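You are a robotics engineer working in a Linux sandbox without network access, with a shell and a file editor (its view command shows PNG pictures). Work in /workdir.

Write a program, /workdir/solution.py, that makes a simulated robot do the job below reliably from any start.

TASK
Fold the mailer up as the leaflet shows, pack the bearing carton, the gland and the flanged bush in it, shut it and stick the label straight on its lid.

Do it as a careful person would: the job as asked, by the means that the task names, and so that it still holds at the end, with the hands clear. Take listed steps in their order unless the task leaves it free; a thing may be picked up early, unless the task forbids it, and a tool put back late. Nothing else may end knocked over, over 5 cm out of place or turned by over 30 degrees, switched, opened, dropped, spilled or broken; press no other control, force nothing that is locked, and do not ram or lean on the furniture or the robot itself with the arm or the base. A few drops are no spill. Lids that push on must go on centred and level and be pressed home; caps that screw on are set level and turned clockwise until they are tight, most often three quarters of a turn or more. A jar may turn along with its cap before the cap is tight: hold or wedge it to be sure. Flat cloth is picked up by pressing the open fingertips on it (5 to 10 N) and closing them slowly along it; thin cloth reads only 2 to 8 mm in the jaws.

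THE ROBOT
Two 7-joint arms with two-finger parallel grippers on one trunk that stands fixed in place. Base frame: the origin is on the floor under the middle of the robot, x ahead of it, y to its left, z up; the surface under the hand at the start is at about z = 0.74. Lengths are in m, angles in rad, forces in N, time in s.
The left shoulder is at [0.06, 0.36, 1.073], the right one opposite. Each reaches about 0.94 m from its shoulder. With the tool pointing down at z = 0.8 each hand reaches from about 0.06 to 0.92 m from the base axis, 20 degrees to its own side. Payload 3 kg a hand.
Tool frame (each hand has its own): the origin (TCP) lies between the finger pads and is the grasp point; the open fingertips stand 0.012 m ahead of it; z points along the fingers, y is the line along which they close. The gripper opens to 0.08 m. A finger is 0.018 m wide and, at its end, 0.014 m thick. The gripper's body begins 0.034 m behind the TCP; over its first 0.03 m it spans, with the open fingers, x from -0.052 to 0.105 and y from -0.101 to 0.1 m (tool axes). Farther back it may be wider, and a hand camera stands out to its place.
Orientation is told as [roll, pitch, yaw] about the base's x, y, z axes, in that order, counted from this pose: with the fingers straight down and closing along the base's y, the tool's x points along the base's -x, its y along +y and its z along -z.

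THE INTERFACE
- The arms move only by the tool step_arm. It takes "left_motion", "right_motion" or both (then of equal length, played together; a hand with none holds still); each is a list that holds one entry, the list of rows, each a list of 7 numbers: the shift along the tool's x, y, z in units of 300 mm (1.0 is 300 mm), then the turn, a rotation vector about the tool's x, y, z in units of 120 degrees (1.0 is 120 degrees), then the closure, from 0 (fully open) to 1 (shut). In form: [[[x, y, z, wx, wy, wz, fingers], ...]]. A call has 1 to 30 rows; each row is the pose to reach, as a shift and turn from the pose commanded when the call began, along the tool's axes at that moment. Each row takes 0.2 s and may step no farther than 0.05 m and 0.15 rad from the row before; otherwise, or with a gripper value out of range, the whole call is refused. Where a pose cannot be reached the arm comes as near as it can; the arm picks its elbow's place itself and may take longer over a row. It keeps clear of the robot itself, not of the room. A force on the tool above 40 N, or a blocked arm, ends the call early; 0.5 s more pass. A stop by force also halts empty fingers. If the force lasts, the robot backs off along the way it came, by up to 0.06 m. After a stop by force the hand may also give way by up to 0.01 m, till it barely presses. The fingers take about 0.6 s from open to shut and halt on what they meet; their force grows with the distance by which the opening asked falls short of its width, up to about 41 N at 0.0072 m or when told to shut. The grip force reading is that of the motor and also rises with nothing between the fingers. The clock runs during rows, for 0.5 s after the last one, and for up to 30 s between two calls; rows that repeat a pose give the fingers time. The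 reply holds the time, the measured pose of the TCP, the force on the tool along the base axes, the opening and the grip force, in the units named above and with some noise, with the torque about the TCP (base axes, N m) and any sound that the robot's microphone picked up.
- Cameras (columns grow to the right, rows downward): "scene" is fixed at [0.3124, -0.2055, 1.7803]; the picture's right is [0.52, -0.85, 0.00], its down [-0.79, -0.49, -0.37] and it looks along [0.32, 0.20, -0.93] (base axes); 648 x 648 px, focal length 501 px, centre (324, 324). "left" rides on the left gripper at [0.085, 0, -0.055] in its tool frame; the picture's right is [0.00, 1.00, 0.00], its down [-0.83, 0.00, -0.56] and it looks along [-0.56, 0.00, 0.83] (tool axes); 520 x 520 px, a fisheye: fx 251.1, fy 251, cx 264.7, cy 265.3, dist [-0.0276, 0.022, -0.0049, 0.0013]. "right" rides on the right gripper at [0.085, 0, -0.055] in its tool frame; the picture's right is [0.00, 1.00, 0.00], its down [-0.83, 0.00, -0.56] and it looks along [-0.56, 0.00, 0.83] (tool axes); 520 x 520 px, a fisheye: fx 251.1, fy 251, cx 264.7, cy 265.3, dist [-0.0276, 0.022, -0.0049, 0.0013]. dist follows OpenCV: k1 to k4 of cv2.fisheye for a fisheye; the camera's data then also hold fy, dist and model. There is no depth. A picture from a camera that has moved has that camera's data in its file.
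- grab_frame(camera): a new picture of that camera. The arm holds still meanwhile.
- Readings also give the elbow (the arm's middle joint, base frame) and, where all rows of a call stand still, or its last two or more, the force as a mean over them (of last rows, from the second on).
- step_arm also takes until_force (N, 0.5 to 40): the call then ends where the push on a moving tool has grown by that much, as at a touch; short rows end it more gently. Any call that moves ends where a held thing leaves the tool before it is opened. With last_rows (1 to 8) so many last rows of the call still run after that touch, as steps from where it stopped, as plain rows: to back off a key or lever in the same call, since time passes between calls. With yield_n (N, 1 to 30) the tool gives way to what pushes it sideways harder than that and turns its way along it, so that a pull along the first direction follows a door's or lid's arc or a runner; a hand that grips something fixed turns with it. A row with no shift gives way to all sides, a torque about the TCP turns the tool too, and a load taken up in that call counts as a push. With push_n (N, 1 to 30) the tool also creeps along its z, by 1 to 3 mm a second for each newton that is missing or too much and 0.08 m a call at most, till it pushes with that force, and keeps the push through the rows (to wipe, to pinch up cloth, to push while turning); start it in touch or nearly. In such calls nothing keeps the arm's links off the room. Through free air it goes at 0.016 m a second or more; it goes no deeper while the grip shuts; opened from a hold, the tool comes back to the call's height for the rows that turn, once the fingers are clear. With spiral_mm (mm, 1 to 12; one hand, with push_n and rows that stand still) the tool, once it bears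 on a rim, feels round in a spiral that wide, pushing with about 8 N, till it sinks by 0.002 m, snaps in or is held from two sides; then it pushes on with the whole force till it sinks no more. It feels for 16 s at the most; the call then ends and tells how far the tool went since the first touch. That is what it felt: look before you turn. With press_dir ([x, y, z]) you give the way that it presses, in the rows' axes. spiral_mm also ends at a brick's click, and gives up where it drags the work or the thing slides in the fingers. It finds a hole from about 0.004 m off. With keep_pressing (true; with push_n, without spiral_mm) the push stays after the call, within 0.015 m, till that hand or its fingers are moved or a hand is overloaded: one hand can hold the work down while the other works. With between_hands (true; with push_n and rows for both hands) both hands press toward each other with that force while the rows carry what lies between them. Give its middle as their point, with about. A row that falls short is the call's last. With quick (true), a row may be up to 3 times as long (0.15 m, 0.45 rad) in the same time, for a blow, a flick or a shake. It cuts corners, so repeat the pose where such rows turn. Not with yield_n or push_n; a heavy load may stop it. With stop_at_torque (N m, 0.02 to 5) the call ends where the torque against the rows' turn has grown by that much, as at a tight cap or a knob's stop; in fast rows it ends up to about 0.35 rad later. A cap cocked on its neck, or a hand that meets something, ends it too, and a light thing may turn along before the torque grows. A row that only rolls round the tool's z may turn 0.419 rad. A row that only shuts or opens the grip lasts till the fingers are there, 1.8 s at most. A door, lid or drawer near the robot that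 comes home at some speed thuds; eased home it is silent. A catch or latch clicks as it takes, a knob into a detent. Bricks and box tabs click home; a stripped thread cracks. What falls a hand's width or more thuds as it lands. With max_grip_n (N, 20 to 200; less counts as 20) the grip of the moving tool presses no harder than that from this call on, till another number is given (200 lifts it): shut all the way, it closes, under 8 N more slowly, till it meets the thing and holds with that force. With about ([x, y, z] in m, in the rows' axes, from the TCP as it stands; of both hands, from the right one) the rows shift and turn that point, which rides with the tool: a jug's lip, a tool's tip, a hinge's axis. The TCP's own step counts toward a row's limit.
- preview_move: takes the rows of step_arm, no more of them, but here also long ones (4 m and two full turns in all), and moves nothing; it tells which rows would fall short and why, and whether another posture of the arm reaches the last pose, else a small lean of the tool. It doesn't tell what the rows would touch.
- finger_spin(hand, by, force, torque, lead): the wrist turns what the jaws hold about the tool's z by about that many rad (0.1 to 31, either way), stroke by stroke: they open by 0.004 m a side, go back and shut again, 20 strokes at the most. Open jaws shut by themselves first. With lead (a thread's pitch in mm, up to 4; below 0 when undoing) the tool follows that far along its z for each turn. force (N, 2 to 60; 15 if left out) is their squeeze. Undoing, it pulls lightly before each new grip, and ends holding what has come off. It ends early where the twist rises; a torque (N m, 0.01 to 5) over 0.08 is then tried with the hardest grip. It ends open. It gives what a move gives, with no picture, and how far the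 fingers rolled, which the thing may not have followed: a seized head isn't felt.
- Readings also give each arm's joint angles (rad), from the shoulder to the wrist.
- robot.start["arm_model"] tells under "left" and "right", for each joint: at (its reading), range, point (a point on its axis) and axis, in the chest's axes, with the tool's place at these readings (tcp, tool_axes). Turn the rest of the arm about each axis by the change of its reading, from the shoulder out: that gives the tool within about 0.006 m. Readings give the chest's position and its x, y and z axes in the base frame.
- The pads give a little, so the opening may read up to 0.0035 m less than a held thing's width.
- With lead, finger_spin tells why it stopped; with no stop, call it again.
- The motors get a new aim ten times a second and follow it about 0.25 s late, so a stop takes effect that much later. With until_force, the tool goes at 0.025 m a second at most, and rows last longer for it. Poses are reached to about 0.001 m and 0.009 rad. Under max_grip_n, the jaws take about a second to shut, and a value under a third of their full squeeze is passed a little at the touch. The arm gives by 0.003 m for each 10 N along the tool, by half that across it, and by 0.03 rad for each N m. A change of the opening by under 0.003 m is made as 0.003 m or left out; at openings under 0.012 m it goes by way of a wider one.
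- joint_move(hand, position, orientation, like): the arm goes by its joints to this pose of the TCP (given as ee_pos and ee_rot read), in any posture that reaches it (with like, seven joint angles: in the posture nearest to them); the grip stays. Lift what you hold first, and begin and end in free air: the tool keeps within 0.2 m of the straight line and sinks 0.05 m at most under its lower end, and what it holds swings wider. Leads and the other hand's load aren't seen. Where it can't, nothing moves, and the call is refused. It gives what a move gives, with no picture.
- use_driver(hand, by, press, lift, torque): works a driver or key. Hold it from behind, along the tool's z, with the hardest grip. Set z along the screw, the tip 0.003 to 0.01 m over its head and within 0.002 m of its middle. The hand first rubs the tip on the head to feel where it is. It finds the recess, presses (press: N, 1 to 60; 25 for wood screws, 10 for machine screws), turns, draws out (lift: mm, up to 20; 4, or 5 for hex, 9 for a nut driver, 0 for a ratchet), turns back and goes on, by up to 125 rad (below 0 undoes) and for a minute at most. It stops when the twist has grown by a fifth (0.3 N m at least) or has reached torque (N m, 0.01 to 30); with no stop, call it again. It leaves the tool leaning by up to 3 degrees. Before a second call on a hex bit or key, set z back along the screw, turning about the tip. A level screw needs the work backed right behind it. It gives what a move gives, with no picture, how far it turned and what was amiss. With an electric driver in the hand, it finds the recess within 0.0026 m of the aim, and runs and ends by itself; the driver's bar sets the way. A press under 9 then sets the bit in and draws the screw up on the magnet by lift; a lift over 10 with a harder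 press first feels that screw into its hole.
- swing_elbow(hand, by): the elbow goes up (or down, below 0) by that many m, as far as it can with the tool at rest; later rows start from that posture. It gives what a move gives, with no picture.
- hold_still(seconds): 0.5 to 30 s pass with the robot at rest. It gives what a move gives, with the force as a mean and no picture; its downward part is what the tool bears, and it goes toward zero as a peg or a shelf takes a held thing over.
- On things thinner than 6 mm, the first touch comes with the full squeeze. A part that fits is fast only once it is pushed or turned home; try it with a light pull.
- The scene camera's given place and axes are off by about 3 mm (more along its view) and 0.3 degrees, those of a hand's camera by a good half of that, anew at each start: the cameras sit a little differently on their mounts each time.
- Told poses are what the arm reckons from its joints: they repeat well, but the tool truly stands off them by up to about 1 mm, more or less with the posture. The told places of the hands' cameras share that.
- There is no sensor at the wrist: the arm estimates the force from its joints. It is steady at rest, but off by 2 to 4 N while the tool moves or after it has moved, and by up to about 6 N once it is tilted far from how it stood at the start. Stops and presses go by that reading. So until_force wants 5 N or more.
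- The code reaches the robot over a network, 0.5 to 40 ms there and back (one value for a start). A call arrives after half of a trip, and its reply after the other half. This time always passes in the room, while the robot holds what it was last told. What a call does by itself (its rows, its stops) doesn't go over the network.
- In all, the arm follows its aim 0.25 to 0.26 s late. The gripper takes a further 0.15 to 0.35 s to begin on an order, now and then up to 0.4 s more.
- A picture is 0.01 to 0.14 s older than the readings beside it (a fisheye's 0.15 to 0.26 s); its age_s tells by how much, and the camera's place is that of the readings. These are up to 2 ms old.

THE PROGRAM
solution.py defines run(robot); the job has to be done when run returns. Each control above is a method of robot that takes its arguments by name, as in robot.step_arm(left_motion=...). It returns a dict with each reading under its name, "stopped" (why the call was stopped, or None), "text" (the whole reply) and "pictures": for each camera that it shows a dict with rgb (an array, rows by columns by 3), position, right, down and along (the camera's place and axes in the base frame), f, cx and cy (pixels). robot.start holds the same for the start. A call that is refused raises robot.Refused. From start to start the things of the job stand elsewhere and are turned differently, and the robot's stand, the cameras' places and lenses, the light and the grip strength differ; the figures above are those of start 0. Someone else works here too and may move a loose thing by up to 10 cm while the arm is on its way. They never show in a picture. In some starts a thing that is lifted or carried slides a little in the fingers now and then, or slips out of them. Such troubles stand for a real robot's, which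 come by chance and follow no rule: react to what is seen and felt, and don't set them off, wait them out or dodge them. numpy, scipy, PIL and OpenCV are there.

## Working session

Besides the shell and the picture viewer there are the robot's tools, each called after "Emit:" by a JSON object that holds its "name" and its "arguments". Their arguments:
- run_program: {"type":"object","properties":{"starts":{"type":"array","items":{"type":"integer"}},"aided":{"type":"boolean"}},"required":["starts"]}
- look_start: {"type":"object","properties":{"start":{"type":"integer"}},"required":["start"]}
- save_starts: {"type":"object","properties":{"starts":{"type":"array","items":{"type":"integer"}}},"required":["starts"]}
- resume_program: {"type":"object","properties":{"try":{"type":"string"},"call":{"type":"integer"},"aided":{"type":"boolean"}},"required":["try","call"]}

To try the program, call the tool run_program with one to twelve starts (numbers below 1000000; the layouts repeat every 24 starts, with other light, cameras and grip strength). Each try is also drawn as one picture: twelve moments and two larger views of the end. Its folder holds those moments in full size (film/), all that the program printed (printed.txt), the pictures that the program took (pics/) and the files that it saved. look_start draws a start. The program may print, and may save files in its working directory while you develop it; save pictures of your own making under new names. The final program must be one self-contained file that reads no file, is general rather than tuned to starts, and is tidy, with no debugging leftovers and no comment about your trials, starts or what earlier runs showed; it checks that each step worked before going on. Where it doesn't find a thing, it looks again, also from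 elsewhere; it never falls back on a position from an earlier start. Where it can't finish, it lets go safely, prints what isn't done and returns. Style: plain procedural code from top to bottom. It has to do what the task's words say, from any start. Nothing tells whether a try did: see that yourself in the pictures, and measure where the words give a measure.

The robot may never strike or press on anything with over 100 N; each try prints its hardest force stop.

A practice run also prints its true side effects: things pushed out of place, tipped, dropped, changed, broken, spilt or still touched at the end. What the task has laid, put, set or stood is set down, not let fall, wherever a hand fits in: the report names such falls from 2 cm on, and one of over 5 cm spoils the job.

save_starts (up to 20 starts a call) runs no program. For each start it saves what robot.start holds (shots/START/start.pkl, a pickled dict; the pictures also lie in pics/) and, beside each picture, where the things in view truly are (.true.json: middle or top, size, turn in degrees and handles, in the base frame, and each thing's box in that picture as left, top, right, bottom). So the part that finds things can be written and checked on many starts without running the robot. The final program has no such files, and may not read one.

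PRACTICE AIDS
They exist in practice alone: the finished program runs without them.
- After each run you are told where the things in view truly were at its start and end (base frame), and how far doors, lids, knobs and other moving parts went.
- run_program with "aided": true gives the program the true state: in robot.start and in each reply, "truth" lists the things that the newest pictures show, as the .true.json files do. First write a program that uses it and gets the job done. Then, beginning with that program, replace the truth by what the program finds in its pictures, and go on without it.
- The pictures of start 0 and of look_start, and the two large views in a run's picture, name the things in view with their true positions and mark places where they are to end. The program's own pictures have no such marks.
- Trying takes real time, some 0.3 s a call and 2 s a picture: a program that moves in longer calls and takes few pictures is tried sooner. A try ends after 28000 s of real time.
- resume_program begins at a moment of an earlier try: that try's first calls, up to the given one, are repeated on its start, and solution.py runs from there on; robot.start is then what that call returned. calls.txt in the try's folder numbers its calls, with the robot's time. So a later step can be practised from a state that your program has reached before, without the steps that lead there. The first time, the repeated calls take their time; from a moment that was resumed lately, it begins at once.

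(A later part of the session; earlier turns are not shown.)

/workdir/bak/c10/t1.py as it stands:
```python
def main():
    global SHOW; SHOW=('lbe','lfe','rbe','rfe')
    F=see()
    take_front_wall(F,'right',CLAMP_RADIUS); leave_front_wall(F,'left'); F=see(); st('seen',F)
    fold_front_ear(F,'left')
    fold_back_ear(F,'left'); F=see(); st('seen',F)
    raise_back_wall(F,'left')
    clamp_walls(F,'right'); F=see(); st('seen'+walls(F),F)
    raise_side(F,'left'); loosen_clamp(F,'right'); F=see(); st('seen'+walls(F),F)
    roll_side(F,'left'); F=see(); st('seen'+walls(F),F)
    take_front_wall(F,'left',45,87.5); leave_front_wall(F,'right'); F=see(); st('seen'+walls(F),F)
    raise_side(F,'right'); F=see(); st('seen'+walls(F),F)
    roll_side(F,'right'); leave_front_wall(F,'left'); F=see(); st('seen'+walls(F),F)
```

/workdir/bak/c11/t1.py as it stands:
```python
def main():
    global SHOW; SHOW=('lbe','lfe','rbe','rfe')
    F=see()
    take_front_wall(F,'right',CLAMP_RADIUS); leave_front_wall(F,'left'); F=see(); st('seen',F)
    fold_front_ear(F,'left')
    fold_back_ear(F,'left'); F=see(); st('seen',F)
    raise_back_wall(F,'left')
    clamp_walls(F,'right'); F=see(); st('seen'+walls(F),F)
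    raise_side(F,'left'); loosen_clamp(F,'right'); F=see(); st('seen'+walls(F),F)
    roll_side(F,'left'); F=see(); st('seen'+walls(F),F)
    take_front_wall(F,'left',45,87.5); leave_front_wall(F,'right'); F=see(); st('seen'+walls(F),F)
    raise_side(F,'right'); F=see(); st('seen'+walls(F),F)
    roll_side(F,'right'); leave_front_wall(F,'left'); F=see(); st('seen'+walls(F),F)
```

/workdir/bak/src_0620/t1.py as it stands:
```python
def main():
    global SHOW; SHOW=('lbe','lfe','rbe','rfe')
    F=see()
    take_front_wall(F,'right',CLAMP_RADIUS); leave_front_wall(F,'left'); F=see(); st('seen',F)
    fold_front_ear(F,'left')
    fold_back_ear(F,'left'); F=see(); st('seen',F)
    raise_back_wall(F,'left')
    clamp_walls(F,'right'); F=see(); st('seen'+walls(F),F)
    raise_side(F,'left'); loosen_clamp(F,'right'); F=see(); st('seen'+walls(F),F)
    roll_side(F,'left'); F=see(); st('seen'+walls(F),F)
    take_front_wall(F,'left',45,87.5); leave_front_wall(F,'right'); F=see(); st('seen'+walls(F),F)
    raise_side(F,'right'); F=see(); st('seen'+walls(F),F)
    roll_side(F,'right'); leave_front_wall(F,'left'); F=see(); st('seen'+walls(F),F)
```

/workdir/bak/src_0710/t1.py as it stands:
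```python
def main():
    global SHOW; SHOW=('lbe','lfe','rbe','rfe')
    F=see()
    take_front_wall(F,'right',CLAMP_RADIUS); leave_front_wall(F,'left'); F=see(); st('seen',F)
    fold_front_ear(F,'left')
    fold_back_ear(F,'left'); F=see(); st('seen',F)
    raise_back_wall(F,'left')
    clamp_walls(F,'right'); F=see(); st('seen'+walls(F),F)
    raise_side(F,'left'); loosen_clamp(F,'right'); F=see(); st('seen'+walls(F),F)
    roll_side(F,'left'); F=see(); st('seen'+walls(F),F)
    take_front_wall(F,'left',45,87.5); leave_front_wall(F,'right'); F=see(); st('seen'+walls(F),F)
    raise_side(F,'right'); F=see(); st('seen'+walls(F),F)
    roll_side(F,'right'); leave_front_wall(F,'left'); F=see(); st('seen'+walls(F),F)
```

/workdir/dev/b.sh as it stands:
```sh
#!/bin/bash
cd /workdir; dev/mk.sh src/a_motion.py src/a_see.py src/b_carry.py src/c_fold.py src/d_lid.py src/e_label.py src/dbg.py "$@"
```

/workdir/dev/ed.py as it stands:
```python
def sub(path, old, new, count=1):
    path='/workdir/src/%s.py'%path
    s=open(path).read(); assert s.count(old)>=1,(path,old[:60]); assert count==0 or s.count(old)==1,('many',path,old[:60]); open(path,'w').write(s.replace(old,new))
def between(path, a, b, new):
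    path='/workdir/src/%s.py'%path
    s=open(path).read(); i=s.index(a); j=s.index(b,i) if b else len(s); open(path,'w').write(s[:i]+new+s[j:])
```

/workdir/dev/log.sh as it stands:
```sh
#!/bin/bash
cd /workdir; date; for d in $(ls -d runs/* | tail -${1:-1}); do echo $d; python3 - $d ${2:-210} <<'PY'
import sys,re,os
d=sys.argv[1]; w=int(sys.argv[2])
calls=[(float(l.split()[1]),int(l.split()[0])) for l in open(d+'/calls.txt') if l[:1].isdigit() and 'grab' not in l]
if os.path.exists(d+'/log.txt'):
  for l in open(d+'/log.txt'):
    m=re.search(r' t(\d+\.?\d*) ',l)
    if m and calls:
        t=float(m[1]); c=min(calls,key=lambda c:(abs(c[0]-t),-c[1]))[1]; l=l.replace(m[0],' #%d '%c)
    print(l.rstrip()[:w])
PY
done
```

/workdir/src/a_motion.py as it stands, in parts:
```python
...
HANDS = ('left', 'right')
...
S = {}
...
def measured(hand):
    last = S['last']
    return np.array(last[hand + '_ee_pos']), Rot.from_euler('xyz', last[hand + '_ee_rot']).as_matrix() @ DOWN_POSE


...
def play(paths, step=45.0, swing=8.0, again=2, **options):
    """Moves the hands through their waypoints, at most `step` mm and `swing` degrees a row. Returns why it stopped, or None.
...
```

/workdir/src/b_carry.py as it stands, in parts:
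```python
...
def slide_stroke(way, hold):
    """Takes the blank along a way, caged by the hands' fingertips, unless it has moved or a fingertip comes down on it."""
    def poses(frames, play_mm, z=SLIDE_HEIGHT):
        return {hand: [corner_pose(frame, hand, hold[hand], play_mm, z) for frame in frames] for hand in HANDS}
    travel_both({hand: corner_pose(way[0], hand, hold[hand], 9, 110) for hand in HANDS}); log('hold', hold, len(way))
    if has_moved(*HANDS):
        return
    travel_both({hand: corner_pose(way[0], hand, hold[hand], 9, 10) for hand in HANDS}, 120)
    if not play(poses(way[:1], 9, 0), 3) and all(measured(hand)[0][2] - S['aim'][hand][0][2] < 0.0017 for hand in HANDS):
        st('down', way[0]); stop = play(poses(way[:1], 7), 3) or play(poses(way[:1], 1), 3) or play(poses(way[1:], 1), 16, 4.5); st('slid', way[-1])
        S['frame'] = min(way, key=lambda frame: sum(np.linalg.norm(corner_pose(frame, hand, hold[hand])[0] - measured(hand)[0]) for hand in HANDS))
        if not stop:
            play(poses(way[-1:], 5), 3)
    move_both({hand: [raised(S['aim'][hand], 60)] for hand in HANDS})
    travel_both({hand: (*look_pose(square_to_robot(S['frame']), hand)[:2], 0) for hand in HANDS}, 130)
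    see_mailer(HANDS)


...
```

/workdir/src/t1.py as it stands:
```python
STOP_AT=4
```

```bash
cd /workdir && dev/b.sh src/t1.py
```

```text
(no output)
```

Emit:
{"name": "run_program", "arguments": {"starts": [46,36,34,29], "aided": true}}

```text
start 46: the program ran to its end; ended at 124 s after 87 calls; force stops 0; side effects: none; picture: runs/099_start46/film.png
truly, at the start (base frame, m): mailer middle [0.638, 0.017, 0.741], turned 151.0 degrees; bearing carton middle [0.753, 0.386, 0.748], turned -136.0 degrees; mailer inside top [0.636, 0.013, 0.743], turned 151.0 degrees; gland middle [0.579, 0.36, 0.748], turned -62.0 degrees; flanged bush middle [0.793, 0.296, 0.749], turned 170.0 degrees; label middle [0.728, -0.354, 0.815], turned -82.0 degrees; mailer lid middle [0.551, -0.142, 0.741], turned to -0.0 degrees (shut 90.0, open 0.0); mailer back wall middle [0.594, -0.064, 0.741], turned to -0.0 degrees (shut 90.0, open 0.0); mailer right lid wing middle [0.453, -0.089, 0.741], turned to 0.0 degrees (shut 90.0, open 0.0); mailer right back ear middle [0.488, -0.004, 0.741], turned to 0.0 degrees (shut 90.0, open 0.0); mailer tuck flap middle [0.509, -0.218, 0.741], turned to -0.0 degrees (shut 90.0, open 0.0); mailer left lid wing middle [0.648, -0.196, 0.741], turned to 0.0 degrees (shut 90.0, open 0.0); mailer left back ear middle [0.701, -0.121, 0.741], turned to 0.0 degrees (shut 90.0, open 0.0); mailer right outer wall middle [0.523, 0.08, 0.741], turned to -0.0 degrees (shut 90.0, open 0.0); mailer right wall top middle [0.491, 0.097, 0.741], turned to -0.0 degrees (shut 90.0, open 0.0); mailer left outer wall middle [0.753, -0.046, 0.741], turned to -0.0 degrees (shut 90.0, open 0.0)
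truly, at the end (base frame, m): mailer middle [0.598, 0.087, 0.742], turned -87.0 degrees; bearing carton middle [0.753, 0.386, 0.748], turned -136.0 degrees; mailer inside top [0.602, 0.087, 0.743], turned -87.0 degrees; gland middle [0.65, 0.42, 0.748], turned -84.0 degrees; flanged bush middle [0.793, 0.296, 0.749], turned 170.0 degrees; label middle [0.728, -0.354, 0.815], turned -82.0 degrees; mailer left inner wall middle [0.586, 0.288, 0.742], turned to 0.0 degrees (shut 90.0, open 0.0); mailer left front ear middle [0.511, 0.203, 0.765], turned to 0.3 degrees (shut 90.0, open 0.0); mailer left wall top middle [0.588, 0.253, 0.741], turned to 0.0 degrees (shut 90.0, open 0.0); mailer left outer wall middle [0.59, 0.217, 0.742], turned to -0.0 degrees (shut 90.0, open 0.0); label feeder middle [0.77, -0.349, 0.777], turned -82.0 degrees; mailer left back ear middle [0.68, 0.213, 0.742], turned to 0.1 degrees (shut 90.0, open 0.0); mailer front wall middle [0.517, 0.082, 0.766], turned to 48.5 degrees (shut 90.0, open 0.0); mailer right inner wall middle [0.61, -0.115, 0.742], turned to 0.0 degrees (shut 90.0, open 0.0); mailer left lid wing middle [0.773, 0.208, 0.742], turned to 0.1 degrees (shut 90.0, open 0.0); mailer right wall top middle [0.608, -0.08, 0.742], turned to 0.0 degrees (shut 90.0, open 0.0)
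truly, parts that move: mailer lid turns from 90 (shut) to 0 (open) degrees: -0 at the start, -0 to -0 on the way, 0 at the end; mailer back wall turns from 90 (shut) to 0 (open) degrees: -0 at the start, -0 to 0.9 on the way, -0 at the end; mailer right lid wing turns from 90 (shut) to 0 (open) degrees: 0 at the start, 0 to 0 on the way, 0 at the end; mailer right back ear turns from 90 (shut) to 0 (open) degrees: 0 at the start, 0 to 1 on the way, 0.9 at the end; mailer tuck flap turns from 90 (shut) to 0 (open) degrees: -0 at the start, -0 to -0 on the way, 0 at the end; mailer left lid wing turns from 90 (shut) to 0 (open) degrees: 0 at the start, 0 to 0.1 on the way, 0.1 at the end; mailer left back ear turns from 90 (shut) to 0 (open) degrees: 0 at the start, 0 to 0.1 on the way, 0.1 at the end; mailer right outer wall turns from 90 (shut) to 0 (open) degrees: -0 at the start, -0 to 1 on the way, 0.3 at the end
The mailer is folded, packed, shut and labelled.

start 36: the program ran to its end; ended at 163 s after 115 calls; force stops 1, the hardest at 40 N; side effects: none; picture: runs/099_start36/film.png
truly, at the start (base frame, m): mailer middle [0.598, -0.088, 0.741], turned 118.0 degrees; bearing carton middle [0.499, 0.232, 0.748], turned -119.0 degrees; mailer inside top [0.595, -0.09, 0.743], turned 118.0 degrees; gland middle [0.769, 0.194, 0.748], turned 0.0 degrees; flanged bush middle [0.595, 0.238, 0.749], turned 178.0 degrees; label middle [0.578, -0.388, 0.815], turned -89.0 degrees; mailer right inner wall middle [0.502, 0.09, 0.741], turned to 0.0 degrees (shut 90.0, open 0.0); mailer right front ear middle [0.62, 0.061, 0.741], turned to -0.0 degrees (shut 90.0, open 0.0); mailer right wall top middle [0.519, 0.059, 0.741], turned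 to 0.0 degrees (shut 90.0, open 0.0); mailer right outer wall middle [0.536, 0.027, 0.741], turned to -0.0 degrees (shut 90.0, open 0.0); mailer back wall middle [0.518, -0.132, 0.741], turned to -0.0 degrees (shut 90.0, open 0.0); mailer left back ear middle [0.576, -0.238, 0.741], turned to 0.0 degrees (shut 90.0, open 0.0); mailer left lid wing middle [0.491, -0.272, 0.741], turned to 0.0 degrees (shut 90.0, open 0.0); mailer lid middle [0.439, -0.174, 0.741], turned to -0.0 degrees (shut 90.0, open 0.0); mailer left outer wall middle [0.66, -0.204, 0.741], turned to -0.0 degrees (shut 90.0, open 0.0); mailer tuck flap middle [0.363, -0.215, 0.741], turned to -0.0 degrees (shut 90.0, open 0.0)
truly, at the end (base frame, m): mailer middle [0.544, 0.084, 0.742], turned -85.0 degrees; bearing carton middle [0.682, 0.34, 0.748], turned -92.0 degrees; mailer inside top [0.548, 0.084, 0.743], turned -85.0 degrees; gland middle [0.782, 0.32, 0.748], turned 27.0 degrees; flanged bush middle [0.606, 0.26, 0.749], turned 154.0 degrees; label middle [0.578, -0.388, 0.815], turned -89.0 degrees; label feeder middle [0.621, -0.387, 0.777], turned -89.0 degrees; mailer left inner wall middle [0.525, 0.285, 0.742], turned to 0.0 degrees (shut 90.0, open 0.0); mailer left wall top middle [0.528, 0.25, 0.742], turned to 0.0 degrees (shut 90.0, open 0.0); mailer left front ear middle [0.453, 0.197, 0.765], turned to 0.9 degrees (shut 90.0, open 0.0); mailer left outer wall middle [0.531, 0.214, 0.742], turned to 0.0 degrees (shut 90.0, open 0.0); mailer left back ear middle [0.622, 0.213, 0.742], turned to 0.1 degrees (shut 90.0, open 0.0); mailer left lid wing middle [0.715, 0.212, 0.742], turned to 0.1 degrees (shut 90.0, open 0.0); mailer right inner wall middle [0.563, -0.117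, 0.742], turned to 0.0 degrees (shut 90.0, open 0.0); mailer front wall middle [0.464, 0.076, 0.766], turned to 48.7 degrees (shut 90.0, open 0.0); mailer right wall top middle [0.56, -0.082, 0.742], turned to 0.0 degrees (shut 90.0, open 0.0)
truly, parts that move: mailer right inner wall turns from 90 (shut) to 0 (open) degrees: 0 at the start, 0 to 0 on the way, 0 at the end; mailer right front ear turns from 90 (shut) to 0 (open) degrees: -0 at the start, -0 to -0 on the way, 0 at the end; mailer right wall top turns from 90 (shut) to 0 (open) degrees: 0 at the start, 0 to 0 on the way, 0 at the end; mailer right outer wall turns from 90 (shut) to 0 (open) degrees: -0 at the start, -0 to 0.6 on the way, 0.2 at the end; mailer back wall turns from 90 (shut) to 0 (open) degrees: -0 at the start, -0 to 0.9 on the way, 0 at the end; mailer left back ear turns from 90 (shut) to 0 (open) degrees: 0 at the start, 0 to 0.1 on the way, 0.1 at the end; mailer left lid wing turns from 90 (shut) to 0 (open) degrees: 0 at the start, 0 to 0.1 on the way, 0.1 at the end; mailer lid turns from 90 (shut) to 0 (open) degrees: -0 at the start, -0 to -0 on the way, 0 at the end
The mailer is folded, packed, shut and labelled.

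start 34: the program ran to its end; ended at 127 s after 77 calls; force stops 0; side effects: none; picture: runs/099_start34/film.png
truly, at the start (base frame, m): mailer middle [0.598, 0.052, 0.741], turned 69.0 degrees; bearing carton middle [0.684, 0.399, 0.748], turned 124.0 degrees; mailer inside top [0.595, 0.053, 0.743], turned 69.0 degrees; gland middle [0.498, 0.497, 0.748], turned 115.0 degrees; flanged bush middle [0.555, 0.431, 0.749], turned 17.0 degrees; label middle [0.514, -0.318, 0.815], turned -64.0 degrees; mailer left front ear middle [0.64, -0.094, 0.741], turned to -0.0 degrees (shut 90.0, open 0.0); mailer front wall middle [0.684, 0.02, 0.741], turned to 0.0 degrees (shut 90.0, open 0.0); mailer left outer wall middle [0.552, -0.071, 0.741], turned to -0.0 degrees (shut 90.0, open 0.0); mailer left wall top middle [0.54, -0.104, 0.741], turned to 0.0 degrees (shut 90.0, open 0.0); mailer left back ear middle [0.471, -0.03, 0.741], turned to 0.0 degrees (shut 90.0, open 0.0); mailer left inner wall middle [0.527, -0.137, 0.741], turned to 0.0 degrees (shut 90.0, open 0.0); mailer back wall middle [0.512, 0.084, 0.741], turned to -0.0 degrees (shut 90.0, open 0.0); mailer right front ear middle [0.725, 0.133, 0.741], turned to -0.0 degrees (shut 90.0, open 0.0); mailer right lid wing middle [0.467, 0.22, 0.741], turned to 0.0 degrees (shut 90.0, open 0.0); mailer right outer wall middle [0.644, 0.174, 0.741], turned to -0.0 degrees (shut 90.0, open 0.0)
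truly, at the end (base frame, m): mailer middle [0.554, 0.146, 0.742], turned -87.0 degrees; bearing carton middle [0.684, 0.399, 0.748], turned 124.0 degrees; mailer inside top [0.558, 0.146, 0.743], turned -87.0 degrees; gland middle [0.46, 0.539, 0.748], turned 115.0 degrees; flanged bush middle [0.555, 0.431, 0.749], turned 17.0 degrees; label middle [0.514, -0.318, 0.815], turned -64.0 degrees; label feeder middle [0.552, -0.299, 0.777], turned -64.0 degrees; mailer left inner wall middle [0.542, 0.348, 0.742], turned to 0.0 degrees (shut 90.0, open 0.0); mailer left front ear middle [0.467, 0.263, 0.765], turned to 0.3 degrees (shut 90.0, open 0.0); mailer left wall top middle [0.544, 0.313, 0.742], turned to -0.0 degrees (shut 90.0, open 0.0); mailer left outer wall middle [0.546, 0.277, 0.742], turned to -0.0 degrees (shut 90.0, open 0.0); mailer left back ear middle [0.637, 0.273, 0.742], turned to 0.0 degrees (shut 90.0, open 0.0); mailer front wall middle [0.474, 0.142, 0.766], turned to 48.5 degrees (shut 90.0, open 0.0); mailer left lid wing middle [0.729, 0.268, 0.742], turned to 0.0 degrees (shut 90.0, open 0.0); mailer back wall middle [0.645, 0.152, 0.742], turned to -0.0 degrees (shut 90.0, open 0.0); mailer lid middle [0.735, 0.157, 0.742], turned to 0.1 degrees (shut 90.0, open 0.0)
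truly, parts that move: mailer left front ear turns from 90 (shut) to 0 (open) degrees: -0 at the start, -0 to 0.5 on the way, 0.3 at the end; mailer front wall turns from 90 (shut) to 0 (open) degrees: 0 at the start, 0 to 89 on the way, 48.5 at the end; mailer left outer wall turns from 90 (shut) to 0 (open) degrees: -0 at the start, -0 to -0 on the way, -0 at the end; mailer left wall top turns from 90 (shut) to 0 (open) degrees: 0 at the start, 0 to 0 on the way, -0 at the end; mailer left back ear turns from 90 (shut) to 0 (open) degrees: 0 at the start, 0 to 0.1 on the way, 0 at the end; mailer left inner wall turns from 90 (shut) to 0 (open) degrees: 0 at the start, 0 to 0 on the way, 0 at the end; mailer back wall turns from 90 (shut) to 0 (open) degrees: -0 at the start, -0 to 0.6 on the way, -0 at the end; mailer right front ear turns from 90 (shut) to 0 (open) degrees: -0 at the start, -0 to 0.2 on the way, 0.1 at the end
The mailer is folded, packed, shut and labelled.

start 29: the program ran to its end; ended at 122 s after 74 calls; force stops 0; side effects: none; picture: runs/099_start29/film.png
truly, at the start (base frame, m): mailer middle [0.602, -0.041, 0.742], turned 98.0 degrees; bearing carton middle [0.725, 0.402, 0.748], turned 92.0 degrees; mailer inside top [0.598, -0.042, 0.743], turned 98.0 degrees; gland middle [0.616, 0.238, 0.748], turned -158.0 degrees; flanged bush middle [0.48, 0.274, 0.749], turned -9.0 degrees; label middle [0.556, -0.374, 0.815], turned -63.0 degrees; mailer left outer wall middle [0.62, -0.171, 0.742], turned to 0.1 degrees (shut 90.0, open 0.0); mailer left wall top middle [0.625, -0.206, 0.742], turned to -0.0 degrees (shut 90.0, open 0.0); mailer left front ear middle [0.708, -0.149, 0.742], turned to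 0.0 degrees (shut 90.0, open 0.0); mailer left inner wall middle [0.63, -0.241, 0.742], turned to -0.0 degrees (shut 90.0, open 0.0); mailer left back ear middle [0.53, -0.174, 0.742], turned to 0.0 degrees (shut 90.0, open 0.0); label feeder middle [0.595, -0.355, 0.777], turned -63.0 degrees; mailer front wall middle [0.692, -0.028, 0.742], turned to 0.0 degrees (shut 90.0, open 0.0); mailer right inner wall middle [0.574, 0.159, 0.742], turned to 0.0 degrees (shut 90.0, open 0.0); mailer back wall middle [0.511, -0.054, 0.742], turned to -0.0 degrees (shut 90.0, open 0.0); mailer right wall top middle [0.579, 0.124, 0.742], turned to -0.0 degrees (shut 90.0, open 0.0)
truly, at the end (base frame, m): mailer middle [0.55, 0.107, 0.742], turned -86.0 degrees; bearing carton middle [0.725, 0.402, 0.748], turned 92.0 degrees; mailer inside top [0.554, 0.107, 0.743], turned -86.0 degrees; gland middle [0.66, 0.341, 0.748], turned -152.0 degrees; flanged bush middle [0.438, 0.302, 0.749], turned -40.0 degrees; label middle [0.556, -0.374, 0.815], turned -63.0 degrees; label feeder middle [0.595, -0.355, 0.777], turned -63.0 degrees; mailer left inner wall middle [0.536, 0.309, 0.742], turned to 0.0 degrees (shut 90.0, open 0.0); mailer left wall top middle [0.538, 0.274, 0.742], turned to 0.0 degrees (shut 90.0, open 0.0); mailer left front ear middle [0.462, 0.223, 0.765], turned to 0.4 degrees (shut 90.0, open 0.0); mailer left outer wall middle [0.541, 0.238, 0.742], turned to -0.0 degrees (shut 90.0, open 0.0); mailer left back ear middle [0.631, 0.234, 0.742], turned to 0.1 degrees (shut 90.0, open 0.0); mailer front wall middle [0.469, 0.102, 0.766], turned to 48.4 degrees (shut 90.0, open 0.0); mailer left lid wing middle [0.724, 0.23, 0.742], turned to 0.1 degrees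 (shut 90.0, open 0.0); mailer right inner wall middle [0.563, -0.095, 0.742], turned to 0.0 degrees (shut 90.0, open 0.0); mailer back wall middle [0.641, 0.113, 0.742], turned to -0.0 degrees (shut 90.0, open 0.0)
truly, parts that move: mailer left outer wall turns from 90 (shut) to 0 (open) degrees: 0.1 at the start, 0 to 0.1 on the way, -0 at the end; mailer left wall top turns from 90 (shut) to 0 (open) degrees: -0 at the start, -0 to 0.1 on the way, 0 at the end; mailer left front ear turns from 90 (shut) to 0 (open) degrees: 0 at the start, 0 to 0.4 on the way, 0.4 at the end; mailer left inner wall turns from 90 (shut) to 0 (open) degrees: -0 at the start, -0 to -0 on the way, 0 at the end; mailer left back ear turns from 90 (shut) to 0 (open) degrees: 0 at the start, 0 to 0.1 on the way, 0.1 at the end; mailer front wall turns from 90 (shut) to 0 (open) degrees: 0 at the start, 0 to 89.4 on the way, 48.4 at the end; mailer right inner wall turns from 90 (shut) to 0 (open) degrees: 0 at the start, 0 to 0 on the way, 0 at the end; mailer back wall turns from 90 (shut) to 0 (open) degrees: -0 at the start, -0 to 0.4 on the way, -0 at the end
The mailer is folded, packed, shut and labelled.
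```

```bash
cd /workdir && dev/log.sh 4 260 | grep -vE "^v[0-9]+ (bearing|gland|flanged|label)|^(gripped|parked|down|== )"
```

```text
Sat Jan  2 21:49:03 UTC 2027
runs/099_start29
v01 lrlr #6 fit 0 err(0.7 0.2 -0.0) moved 0.8
edge 0.402 work [  0.52   0.11 -90.  ] from [ 6.0200e-01 -4.0000e-02  9.7988e+01]
plan 31.6 [28, 30]
hold {'left': (1, 'front', 0), 'right': (-1, 'back', 0)} 28
v08 lr #23 fit 0 err(-0.2 -0.5 -0.1) moved 0.8
slid #31 L(159.8 -74.3 13.2) F(-0 -0 -1) g0.0 R(-156.9 73.9 15.0) F(1 -1 0) g0.0 M(1.2 0.2 -0.1)
v09 lr #35 fit 0 err(0.4 -0.9 -0.1) moved 1.2
hold {'left': (-1, 'front', 180), 'right': (1, 'back', 0)} 30
v10 lr #40 fit 0 err(-0.1 -0.2 -0.1) moved 1.3
slid #48 L(-160.4 -73.6 13.7) F(-3 0 -1) g0.0 R(160.2 74.4 13.6) F(-0 -1 1) g0.0 M(0.0 4.8 -1.2)
v11 lr #52 fit 0 err(-0.7 -1.1 -0.1) moved 8.0
v12 lr #56 fit 0 err(-0.1 -1.1 -0.1) moved 1.5
beside #61 L(-45.3 21.0 17.9) F(-2 -6 18) g0.0 R(75.9 -86.9 7.2) F(-2 -2 0) g79.9 M(0.7 1.1 0.1)
pinched #65 L(-45.1 23.1 17.8) F(1 1 16) g0.0 R(75.3 -91.5 51.5) F(-4 1 1) g2.7 M(1.4 5.1 1.7)
upright #67 L(-178.9 -18.6 232.3) F(-1 0 -0) g79.9 R(75.1 -58.1 65.3) F(-1 -2 10) g3.1 M(3.6 4.9 0.6)
drawn #68 L(-180.0 -25.4 232.3) F(-0 1 -0) g79.9 R(74.8 -59.6 65.2) F(-0 -6 9) g2.7 M(4.0 0.8 0.1)
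v13 l #70 fit 1/111 err(-0.7 -0.8 -0.0) moved 4.1
runs/099_start34
v01 lrlr #7 fit 0 err(0.4 -1.0 -0.1) moved 1.2
edge 0.402 work [  0.525   0.15  -90.   ] from [5.9900e-01 5.2000e-02 6.9347e+01]
plan 25.3 [35, 32]
hold {'left': (1, 'notch', 0), 'right': (-1, 'notch', 90)} 35
v08 lr #26 fit 0 err(0.2 -0.6 0.0) moved 1.1
slid #34 L(133.0 134.9 13.0) F(1 -3 -1) g0.0 R(-127.5 129.8 13.8) F(-1 -0 -1) g0.0 M(-0.8 -0.6 -0.2)
v09 lr #39 fit 0 err(-1.1 -0.6 0.0) moved 6.6
hold {'left': (-1, 'front', 270), 'right': (1, 'back', 0)} 32
v10 lr #43 fit 0 err(-0.1 -0.5 -0.0) moved 1.3
slid #51 L(-165.6 -68.5 13.8) F(-3 1 -1) g0.0 R(160.4 73.9 13.6) F(0 0 -2) g0.0 M(-0.5 4.5 -1.7)
v11 lr #55 fit 0 err(-0.6 0.8 0.1) moved 9.0
v12 lr #59 fit 0 err(-0.4 -0.5 -0.1) moved 1.2
beside #64 L(-45.2 19.8 16.9) F(-2 -5 16) g0.0 R(76.2 -87.0 7.1) F(-0 -0 -0) g79.4 M(0.6 -0.8 -0.1)
pinched #68 L(-44.5 21.9 17.3) F(-1 1 14) g0.0 R(76.0 -91.8 50.4) F(-2 1 -0) g2.7 M(1.6 3.4 2.0)
upright #70 L(-179.0 -16.1 232.1) F(-2 0 -3) g80.2 R(76.1 -57.9 64.6) F(0 -2 6) g2.7 M(3.9 3.6 0.5) tilt1
drawn #71 L(-180.3 -25.4 232.1) F(-2 1 -2) g80.2 R(76.0 -58.7 64.6) F(1 -2 7) g2.7 M(5.1 1.3 -0.3)
v13 l #73 fit 1/102 err(-0.8 1.4 -0.1) moved 6.1
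runs/099_start36
v01 lrlr #7 fit 0 err(-0.2 0.2 0.1) moved 0.4
edge 0.402 work [  0.52   0.09 -90.  ] from [ 5.98000e-01 -8.90000e-02  1.18368e+02]
plan 52.0 [15, 24, 16]
hold {'left': (1, 'back', 0), 'right': (-1, 'front', 0)} 15
v10 lr #38 fit 0 err(-1.2 -0.6 0.3) moved 0.5
slid #45 L(160.2 73.8 13.4) F(-1 -2 -1) g0.0 R(-160.6 -70.7 17.2) F(0 -0 -1) g0.0 M(-0.3 3.6 -1.3)
v11 lr #49 fit 0 err(-0.6 0.4 -0.1) moved 6.8
hold {'left': (-1, 'front', 0), 'right': (1, 'back', 0)} 24
v12 lr #53 fit 0 err(-0.6 0.4 -0.0) moved 1.0
slid #61 L(-160.3 -74.3 13.6) F(-0 1 -1) g0.0 R(159.8 74.1 13.1) F(-1 1 -0) g0.0 M(-0.5 3.1 -1.0)
v13 lr #65 fit 0 err(0.6 -0.1 0.0) moved 5.4
hold {'left': (-1, 'front', 270), 'right': (1, 'back', 270)} 16
v14 lr #69 fit 0 err(0.5 -0.5 0.2) moved 0.8
STOP stopped in row 4 (left hand): the force on the tool passed its limit at 40 N (the readings [] [[0.681, 0.527, -0.216, 2.354, 0.386, 0.291, -0.236], [-0.152, 0.569, 0.367, 2.316, -0.595, 0.346, 1.089]]
v15 lr #78 fit 0 err(0.5 -0.1 0.0) moved 1.2
plan 6.2 [18]
hold {'left': (-1, 'front', 270), 'right': (1, 'back', 270)} 18
v16 lr #82 fit 0 err(0.4 -0.6 0.2) moved 0.6
slid #89 L(-165.5 -68.8 13.6) F(1 3 -1) g0.0 R(165.8 68.9 12.5) F(1 1 -1) g0.0 M(0.8 2.8 -1.3)
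v17 lr #93 fit 0 err(0.4 -0.3 -0.1) moved 6.3
v18 lr #97 fit 0 err(-0.1 -0.7 -0.1) moved 0.6
beside #102 L(-44.5 19.9 17.1) F(-2 -4 16) g0.0 R(77.5 -87.7 6.1) F(-2 1 1) g79.8 M(-0.5 0.3 0.0)
pinched #106 L(-44.0 22.0 17.1) F(1 3 14) g0.0 R(76.4 -92.3 50.0) F(-4 1 -1) g3.0 M(0.7 4.3 2.0)
upright #108 L(-181.1 -17.2 231.3) F(2 1 -1) g79.4 R(76.5 -58.7 64.0) F(1 -0 9) g3.0 M(3.5 5.2 0.7)
drawn #109 L(-180.2 -25.0 231.3) F(2 0 -1) g79.4 R(76.1 -60.5 64.1) F(2 -3 10) g2.7 M(3.6 -1.3 0.2)
v19 l #111 fit 1/106 err(0.3 0.1 0.1) moved 4.2
runs/099_start46
v01 lrlr #6 fit 0 err(-0.7 0.3 -0.1) moved 1.1
edge 0.452 work [  0.57   0.09 -90.  ] from [6.38000e-01 1.60000e-02 1.51149e+02]
plan 34.1 [8, 21, 11]
hold {'left': (1, 'front', 0), 'right': (-1, 'back', 0)} 8
v08 lr #23 fit 0 err(-1.2 0.4 -0.1) moved 1.3
slid #30 L(160.3 -73.7 13.1) F(-1 0 1) g0.0 R(-157.1 74.2 15.3) F(1 1 -0) g0.0 M(0.4 0.6 0.1)
v09 lr #34 fit 0 err(-0.5 0.6 -0.1) moved 1.1
hold {'left': (-1, 'front', 0), 'right': (1, 'back', 0)} 21
v10 lr #38 fit 0 err(-0.4 0.1 -0.0) moved 0.9
slid #46 L(-159.8 -74.3 13.4) F(-0 -0 2) g0.0 R(160.7 74.5 13.1) F(1 -1 0) g0.0 M(0.5 3.2 -1.0)
v11 lr #50 fit 0 err(0.8 0.2 -0.1) moved 5.7
hold {'left': (-1, 'front', 270), 'right': (1, 'back', 270)} 11
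v12 lr #54 fit 0 err(0.7 0.0 0.0) moved 1.1
slid #61 L(-165.4 -69.2 13.0) F(1 1 2) g0.0 R(164.9 68.6 13.4) F(2 1 1) g0.0 M(1.0 -0.5 -0.4)
v13 lr #65 fit 0 err(0.8 -0.0 -0.0) moved 2.0
v14 lr #69 fit 0 err(-0.0 -0.6 -0.2) moved 0.8
beside #74 L(-45.5 20.0 17.3) F(-0 -6 17) g0.0 R(76.3 -87.8 6.8) F(1 -0 2) g79.7 M(-0.6 0.0 0.0)
pinched #78 L(-44.6 23.0 17.5) F(2 1 15) g0.0 R(75.8 -91.9 50.8) F(-1 3 1) g3.4 M(1.2 5.4 2.5)
upright #80 L(-182.0 -11.2 231.6) F(1 -1 0) g79.9 R(74.3 -57.6 65.3) F(1 0 10) g3.4 M(3.1 8.2 0.7)
drawn #81 L(-180.3 -25.2 231.6) F(0 -1 -1) g79.9 R(75.0 -58.9 65.4) F(-0 -4 10) g2.8 M(4.4 -0.1 0.0)
v15 l #83 fit 1/111 err(0.4 -0.3 -0.0) moved 4.5
```

```bash
cd /workdir && python3 - <<'E'
import sys; sys.path.insert(0,'dev')
from ed import *
sub('b_carry',"if not play(poses(way[:1], 9, 0), 3) and all(measured(hand)[0][2] - S['aim'][hand][0][2] < 0.0017 for hand in HANDS):",
"if not play(poses(way[:1], 9, 1), 3) and all(measured(hand)[0][2] - S['aim'][hand][0][2] < 0.0012 for hand in HANDS):")
sub('b_carry',"stop = play(poses(way[:1], 7), 3) or play(poses(way[:1], 1), 3) or","stop = play(poses(way[:1], 1), 3) or")
E
dev/b.sh
```

```text
(no output)
```

Emit:
{"name": "run_program", "arguments": {"starts": [33,28,24,26], "aided": true}}

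```text
start 33: the program ran to its end; ended at 287 s after 164 calls; force stops 1, the hardest at 40 N; side effects: sp box front is still touched; picture: runs/100_start33/film.png
truly, at the start (base frame, m): mailer middle [0.34, -0.046, 0.741], turned -76.0 degrees; bearing carton middle [0.287, 0.299, 0.748], turned -15.0 degrees; mailer inside top [0.344, -0.045, 0.743], turned -76.0 degrees; gland middle [0.597, 0.372, 0.748], turned -167.0 degrees; flanged bush middle [0.483, 0.295, 0.749], turned 106.0 degrees; label middle [0.374, -0.368, 0.815], turned -79.0 degrees; mailer right lid wing middle [0.544, -0.109, 0.741], turned to 0.0 degrees (shut 90.0, open 0.0); leaflet middle [0.807, -0.084, 0.873], turned -85.0 degrees; mailer lid middle [0.516, -0.001, 0.741], turned to -0.0 degrees (shut 90.0, open 0.0); mailer tuck flap middle [0.6, 0.02, 0.741], turned to -0.0 degrees (shut 90.0, open 0.0); mailer right back ear middle [0.457, -0.141, 0.741], turned to 0.0 degrees (shut 90.0, open 0.0); mailer back wall middle [0.429, -0.023, 0.741], turned to -0.0 degrees (shut 90.0, open 0.0); mailer right outer wall middle [0.372, -0.173, 0.741], turned to -0.0 degrees (shut 90.0, open 0.0); mailer right wall top middle [0.381, -0.208, 0.741], turned to 0.0 degrees (shut 90.0, open 0.0); mailer left lid wing middle [0.489, 0.106, 0.741], turned to 0.0 degrees (shut 90.0, open 0.0); mailer right inner wall middle [0.39, -0.242, 0.741], turned to 0.0 degrees (shut 90.0, open 0.0)
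truly, at the end (base frame, m): mailer middle [0.398, 0.09, 0.742], turned -90.0 degrees; bearing carton middle [0.382, 0.5, 0.748], turned 23.0 degrees; mailer inside top [0.402, 0.09, 0.743], turned -90.0 degrees; gland middle [0.597, 0.372, 0.748], turned -167.0 degrees; flanged bush middle [0.522, 0.32, 0.749], turned 100.0 degrees; label middle [0.374, -0.368, 0.815], turned -79.0 degrees; mailer left front ear middle [0.364, 0.185, 0.774], turned to 89.5 degrees (shut 90.0, open 0.0); mailer left inner wall middle [0.398, 0.181, 0.775], turned to 90.1 degrees (shut 90.0, open 0.0); mailer left outer wall middle [0.398, 0.189, 0.774], turned to 89.6 degrees (shut 90.0, open 0.0); mailer left wall top middle [0.398, 0.185, 0.807], turned to 89.2 degrees (shut 90.0, open 0.0); mailer front wall middle [0.338, 0.09, 0.774], turned to 87.8 degrees (shut 90.0, open 0.0); mailer left back ear middle [0.431, 0.185, 0.773], turned to 89.5 degrees (shut 90.0, open 0.0); mailer right front ear middle [0.364, -0.006, 0.774], turned to 87.1 degrees (shut 90.0, open 0.0); mailer right lid wing middle [0.457, -0.021, 0.865], turned to 1.3 degrees (shut 90.0, open 0.0); mailer right back ear middle [0.43, -0.006, 0.773], turned to 87.5 degrees (shut 90.0, open 0.0); mailer lid middle [0.458, 0.09, 0.864], turned to -0.2 degrees (shut 90.0, open 0.0)
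truly, parts that move: mailer right lid wing turns from 90 (shut) to 0 (open) degrees: 0 at the start, 0 to 1.3 on the way, 1.3 at the end; mailer lid turns from 90 (shut) to 0 (open) degrees: -0 at the start, -0.3 to -0 on the way, -0.2 at the end; mailer tuck flap turns from 90 (shut) to 0 (open) degrees: -0 at the start, -0 to -0 on the way, -0 at the end; mailer right back ear turns from 90 (shut) to 0 (open) degrees: 0 at the start, 0 to 172 on the way, 87.5 at the end; mailer back wall turns from 90 (shut) to 0 (open) degrees: -0 at the start, -0 to 92 on the way, 89.4 at the end; mailer right outer wall turns from 90 (shut) to 0 (open) degrees: -0 at the start, -0 to 7.4 on the way, 0.7 at the end; mailer right wall top turns from 90 (shut) to 0 (open) degrees: 0 at the start, 0 to 0.8 on the way, 0.8 at the end; mailer left lid wing turns from 90 (shut) to 0 (open) degrees: 0 at the start, 0 to 1.3 on the way, 1.3 at the end
Backing off, as a move was stopped: stopped in row 12 (left hand): the force on the tool passed its limit at 40 N (the readings are from after the stop); the commanded pose is now the measured one.
Backing off, as a move was stopped: out of reach.
Stopped, as a move was stopped: out of reach. Not done: folding the mailer up, packing the parts, shutting the lid, sticking the label on.

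start 28: the program ran to its end; ended at 400 s after 249 calls; force stops 0; side effects: sp bearing is still touched; picture: runs/100_start28/film.png
truly, at the start (base frame, m): mailer middle [0.451, -0.084, 0.741], turned -91.0 degrees; bearing carton middle [0.571, 0.138, 0.748], turned 106.0 degrees; mailer inside top [0.455, -0.084, 0.743], turned -91.0 degrees; gland middle [0.397, 0.25, 0.748], turned 152.0 degrees; flanged bush middle [0.311, 0.153, 0.749], turned 173.0 degrees; label middle [0.534, -0.365, 0.815], turned -95.0 degrees; label feeder middle [0.576, -0.369, 0.777], turned -95.0 degrees; mailer right lid wing middle [0.631, -0.199, 0.741], turned to 0.0 degrees (shut 90.0, open 0.0); mailer right back ear middle [0.539, -0.207, 0.741], turned to 0.0 degrees (shut 90.0, open 0.0); mailer right inner wall middle [0.447, -0.286, 0.741], turned to 0.0 degrees (shut 90.0, open 0.0); mailer left inner wall middle [0.456, 0.118, 0.741], turned to 0.0 degrees (shut 90.0, open 0.0); mailer right wall top middle [0.447, -0.25, 0.741], turned to 0.0 degrees (shut 90.0, open 0.0); mailer left wall top middle [0.455, 0.083, 0.741], turned to 0.0 degrees (shut 90.0, open 0.0); mailer right outer wall middle [0.448, -0.215, 0.741], turned to -0.0 degrees (shut 90.0, open 0.0); mailer left outer wall middle [0.454, 0.047, 0.741], turned to -0.0 degrees (shut 90.0, open 0.0); mailer left back ear middle [0.544, 0.036, 0.741], turned to 0.0 degrees (shut 90.0, open 0.0)
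truly, at the end (base frame, m): mailer middle [0.465, 0.045, 0.741], turned -92.0 degrees; bearing carton middle [0.47, 0.095, 0.835], turned 91.0 degrees; mailer inside top [0.469, 0.045, 0.743], turned -92.0 degrees; gland middle [0.448, 0.098, 0.751], turned 146.0 degrees; flanged bush middle [0.443, -0.002, 0.752], turned -157.0 degrees; label middle [0.534, -0.365, 0.815], turned -95.0 degrees; mailer left wall top middle [0.468, 0.141, 0.807], turned to 84.1 degrees (shut 90.0, open 0.0); mailer lid middle [0.525, 0.044, 0.864], turned to -1.2 degrees (shut 90.0, open 0.0); mailer left inner wall middle [0.468, 0.137, 0.775], turned to 95.2 degrees (shut 90.0, open 0.0); mailer left lid wing middle [0.528, 0.155, 0.865], turned to 0.9 degrees (shut 90.0, open 0.0); mailer left outer wall middle [0.468, 0.144, 0.774], turned to 89.6 degrees (shut 90.0, open 0.0); mailer left back ear middle [0.501, 0.139, 0.773], turned to 89.5 degrees (shut 90.0, open 0.0); mailer left front ear middle [0.435, 0.142, 0.773], turned to 89.5 degrees (shut 90.0, open 0.0); mailer back wall middle [0.524, 0.044, 0.774], turned to 90.3 degrees (shut 90.0, open 0.0); mailer front wall middle [0.406, 0.047, 0.774], turned to 89.5 degrees (shut 90.0, open 0.0); mailer tuck flap middle [0.526, 0.043, 0.95], turned to 0.0 degrees (shut 90.0, open 0.0)
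truly, parts that move: mailer right lid wing turns from 90 (shut) to 0 (open) degrees: 0 at the start, 0 to 1.4 on the way, 1.3 at the end; mailer right back ear turns from 90 (shut) to 0 (open) degrees: 0 at the start, 0 to 172 on the way, 89.5 at the end; mailer right inner wall turns from 90 (shut) to 0 (open) degrees: 0 at the start, 0 to 108.4 on the way, 90 at the end; mailer left inner wall turns from 90 (shut) to 0 (open) degrees: 0 at the start, 0 to 111.1 on the way, 95.2 at the end; mailer right wall top turns from 90 (shut) to 0 (open) degrees: 0 at the start, 0 to 89.3 on the way, 89.2 at the end; mailer left wall top turns from 90 (shut) to 0 (open) degrees: 0 at the start, 0 to 84.3 on the way, 84.1 at the end; mailer right outer wall turns from 90 (shut) to 0 (open) degrees: -0 at the start, -0 to 90.4 on the way, 89.6 at the end; mailer left outer wall turns from 90 (shut) to 0 (open) degrees: -0 at the start, -0 to 90.4 on the way, 89.6 at the end
Stopped, as the mailer does not look as it should. Not done: packing the parts, shutting the lid, sticking the label on.

start 24: the program ran to its end; ended at 423 s after 247 calls; force stops 0; side effects: sp box lid is still touched; sp box left dust is still touched; picture: runs/100_start24/film.png
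truly, at the start (base frame, m): mailer middle [0.538, -0.005, 0.741], turned -115.0 degrees; bearing carton middle [0.711, 0.175, 0.748], turned 6.0 degrees; mailer inside top [0.542, -0.007, 0.743], turned -115.0 degrees; gland middle [0.427, 0.275, 0.748], turned -87.0 degrees; flanged bush middle [0.621, 0.316, 0.749], turned 151.0 degrees; label middle [0.665, -0.417, 0.815], turned -54.0 degrees; mailer left front ear middle [0.508, 0.143, 0.741], turned to -0.0 degrees (shut 90.0, open 0.0); mailer left inner wall middle [0.623, 0.178, 0.741], turned to 0.0 degrees (shut 90.0, open 0.0); mailer left wall top middle [0.609, 0.146, 0.741], turned to 0.0 degrees (shut 90.0, open 0.0); mailer left outer wall middle [0.594, 0.114, 0.741], turned to -0.0 degrees (shut 90.0, open 0.0); mailer right back ear middle [0.569, -0.153, 0.741], turned to 0.0 degrees (shut 90.0, open 0.0); mailer right lid wing middle [0.657, -0.183, 0.741], turned to 0.0 degrees (shut 90.0, open 0.0); mailer front wall middle [0.456, 0.033, 0.741], turned to 0.0 degrees (shut 90.0, open 0.0); mailer back wall middle [0.622, -0.044, 0.741], turned to -0.0 degrees (shut 90.0, open 0.0); mailer right outer wall middle [0.483, -0.124, 0.741], turned to -0.0 degrees (shut 90.0, open 0.0); mailer lid middle [0.703, -0.081, 0.741], turned to -0.0 degrees (shut 90.0, open 0.0)
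truly, at the end (base frame, m): mailer middle [0.491, 0.09, 0.741], turned -87.0 degrees; bearing carton middle [0.485, 0.089, 0.751], turned 3.0 degrees; mailer inside top [0.495, 0.09, 0.743], turned -87.0 degrees; gland middle [0.457, 0.136, 0.751], turned -86.0 degrees; flanged bush middle [0.469, 0.038, 0.752], turned 155.0 degrees; label middle [0.665, -0.417, 0.815], turned -54.0 degrees; mailer left lid wing middle [0.543, 0.156, 0.865], turned to 172.0 degrees (shut 90.0, open 0.0); mailer lid middle [0.55, 0.093, 0.864], turned to -0.2 degrees (shut 90.0, open 0.0); mailer tuck flap middle [0.551, 0.093, 0.95], turned to 0.0 degrees (shut 90.0, open 0.0); mailer left wall top middle [0.485, 0.185, 0.807], turned to 84.3 degrees (shut 90.0, open 0.0); mailer left inner wall middle [0.486, 0.181, 0.775], turned to 95.1 degrees (shut 90.0, open 0.0); mailer left outer wall middle [0.485, 0.188, 0.774], turned to 89.6 degrees (shut 90.0, open 0.0); mailer back wall middle [0.55, 0.093, 0.774], turned to 89.9 degrees (shut 90.0, open 0.0); mailer right lid wing middle [0.532, 0.01, 0.865], turned to 103.3 degrees (shut 90.0, open 0.0); mailer front wall middle [0.432, 0.086, 0.774], turned to 89.4 degrees (shut 90.0, open 0.0); mailer right wall top middle [0.497, -0.005, 0.807], turned to 89.0 degrees (shut 90.0, open 0.0)
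truly, parts that move: mailer left front ear turns from 90 (shut) to 0 (open) degrees: -0 at the start, -0 to 168 on the way, 89.5 at the end; mailer left inner wall turns from 90 (shut) to 0 (open) degrees: 0 at the start, 0 to 111 on the way, 95.1 at the end; mailer left wall top turns from 90 (shut) to 0 (open) degrees: 0 at the start, 0 to 84.4 on the way, 84.3 at the end; mailer left outer wall turns from 90 (shut) to 0 (open) degrees: -0 at the start, -0 to 90.4 on the way, 89.6 at the end; mailer right back ear turns from 90 (shut) to 0 (open) degrees: 0 at the start, 0 to 172 on the way, 89.5 at the end; mailer right lid wing turns from 90 (shut) to 0 (open) degrees: 0 at the start, 0 to 172 on the way, 103.3 at the end; mailer front wall turns from 90 (shut) to 0 (open) degrees: 0 at the start, 0 to 92.3 on the way, 89.4 at the end; mailer back wall turns from 90 (shut) to 0 (open) degrees: -0 at the start, -0 to 90.9 on the way, 89.9 at the end
Stopped, as a move was stopped: out of reach. Not done: shutting the lid, sticking the label on.

start 26: the program ran to its end; ended at 442 s after 264 calls; force stops 0; side effects: sp box lid is still touched; sp box left dust is still touched; picture: runs/100_start26/film.png
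truly, at the start (base frame, m): mailer middle [0.526, 0.071, 0.741], turned -106.0 degrees; bearing carton middle [0.702, 0.279, 0.748], turned 161.0 degrees; mailer inside top [0.53, 0.07, 0.743], turned -106.0 degrees; gland middle [0.41, 0.23, 0.748], turned 16.0 degrees; flanged bush middle [0.549, 0.328, 0.749], turned 136.0 degrees; label middle [0.701, -0.293, 0.815], turned -100.0 degrees; mailer right wall top middle [0.479, -0.089, 0.741], turned to 0.0 degrees (shut 90.0, open 0.0); mailer right outer wall middle [0.489, -0.054, 0.741], turned to -0.0 degrees (shut 90.0, open 0.0); mailer right inner wall middle [0.469, -0.123, 0.741], turned to 0.0 degrees (shut 90.0, open 0.0); mailer right front ear middle [0.405, -0.02, 0.741], turned to -0.0 degrees (shut 90.0, open 0.0); mailer right back ear middle [0.578, -0.071, 0.741], turned to 0.0 degrees (shut 90.0, open 0.0); mailer front wall middle [0.439, 0.097, 0.741], turned to 0.0 degrees (shut 90.0, open 0.0); mailer back wall middle [0.614, 0.045, 0.741], turned to -0.0 degrees (shut 90.0, open 0.0); mailer right lid wing middle [0.669, -0.087, 0.741], turned to 0.0 degrees (shut 90.0, open 0.0); mailer left inner wall middle [0.583, 0.265, 0.741], turned to 0.0 degrees (shut 90.0, open 0.0); mailer left wall top middle [0.573, 0.231, 0.741], turned to 0.0 degrees (shut 90.0, open 0.0)
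truly, at the end (base frame, m): mailer middle [0.5, 0.091, 0.742], turned -87.0 degrees; bearing carton middle [0.493, 0.092, 0.751], turned -176.0 degrees; mailer inside top [0.504, 0.091, 0.743], turned -87.0 degrees; gland middle [0.468, 0.14, 0.751], turned 34.0 degrees; flanged bush middle [0.477, 0.041, 0.752], turned 138.0 degrees; label middle [0.701, -0.293, 0.815], turned -100.0 degrees; mailer left lid wing middle [0.552, 0.157, 0.865], turned to 172.0 degrees (shut 90.0, open 0.0); mailer lid middle [0.559, 0.094, 0.864], turned to -0.0 degrees (shut 90.0, open 0.0); mailer tuck flap middle [0.559, 0.094, 0.95], turned to 0.0 degrees (shut 90.0, open 0.0); mailer left wall top middle [0.495, 0.186, 0.807], turned to 82.9 degrees (shut 90.0, open 0.0); mailer left inner wall middle [0.495, 0.182, 0.775], turned to 96.4 degrees (shut 90.0, open 0.0); mailer left outer wall middle [0.494, 0.189, 0.774], turned to 89.6 degrees (shut 90.0, open 0.0); mailer back wall middle [0.559, 0.094, 0.774], turned to 89.9 degrees (shut 90.0, open 0.0); mailer right lid wing middle [0.54, 0.011, 0.865], turned to 103.3 degrees (shut 90.0, open 0.0); mailer front wall middle [0.44, 0.088, 0.774], turned to 89.4 degrees (shut 90.0, open 0.0); mailer right wall top middle [0.505, -0.004, 0.807], turned to 89.3 degrees (shut 90.0, open 0.0)
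truly, parts that move: mailer right wall top turns from 90 (shut) to 0 (open) degrees: 0 at the start, 0 to 89.4 on the way, 89.3 at the end; mailer right outer wall turns from 90 (shut) to 0 (open) degrees: -0 at the start, -0 to 90.4 on the way, 89.6 at the end; mailer right inner wall turns from 90 (shut) to 0 (open) degrees: 0 at the start, 0 to 106.3 on the way, 90 at the end; mailer right front ear turns from 90 (shut) to 0 (open) degrees: -0 at the start, -0 to 168.9 on the way, 89.5 at the end; mailer right back ear turns from 90 (shut) to 0 (open) degrees: 0 at the start, 0 to 172 on the way, 89.5 at the end; mailer front wall turns from 90 (shut) to 0 (open) degrees: 0 at the start, 0 to 92.2 on the way, 89.4 at the end; mailer back wall turns from 90 (shut) to 0 (open) degrees: -0 at the start, -0 to 90.1 on the way, 89.9 at the end; mailer right lid wing turns from 90 (shut) to 0 (open) degrees: 0 at the start, 0 to 172 on the way, 103.3 at the end
Stopped, as a move was stopped: out of reach. Not done: shutting the lid, sticking the label on.
```

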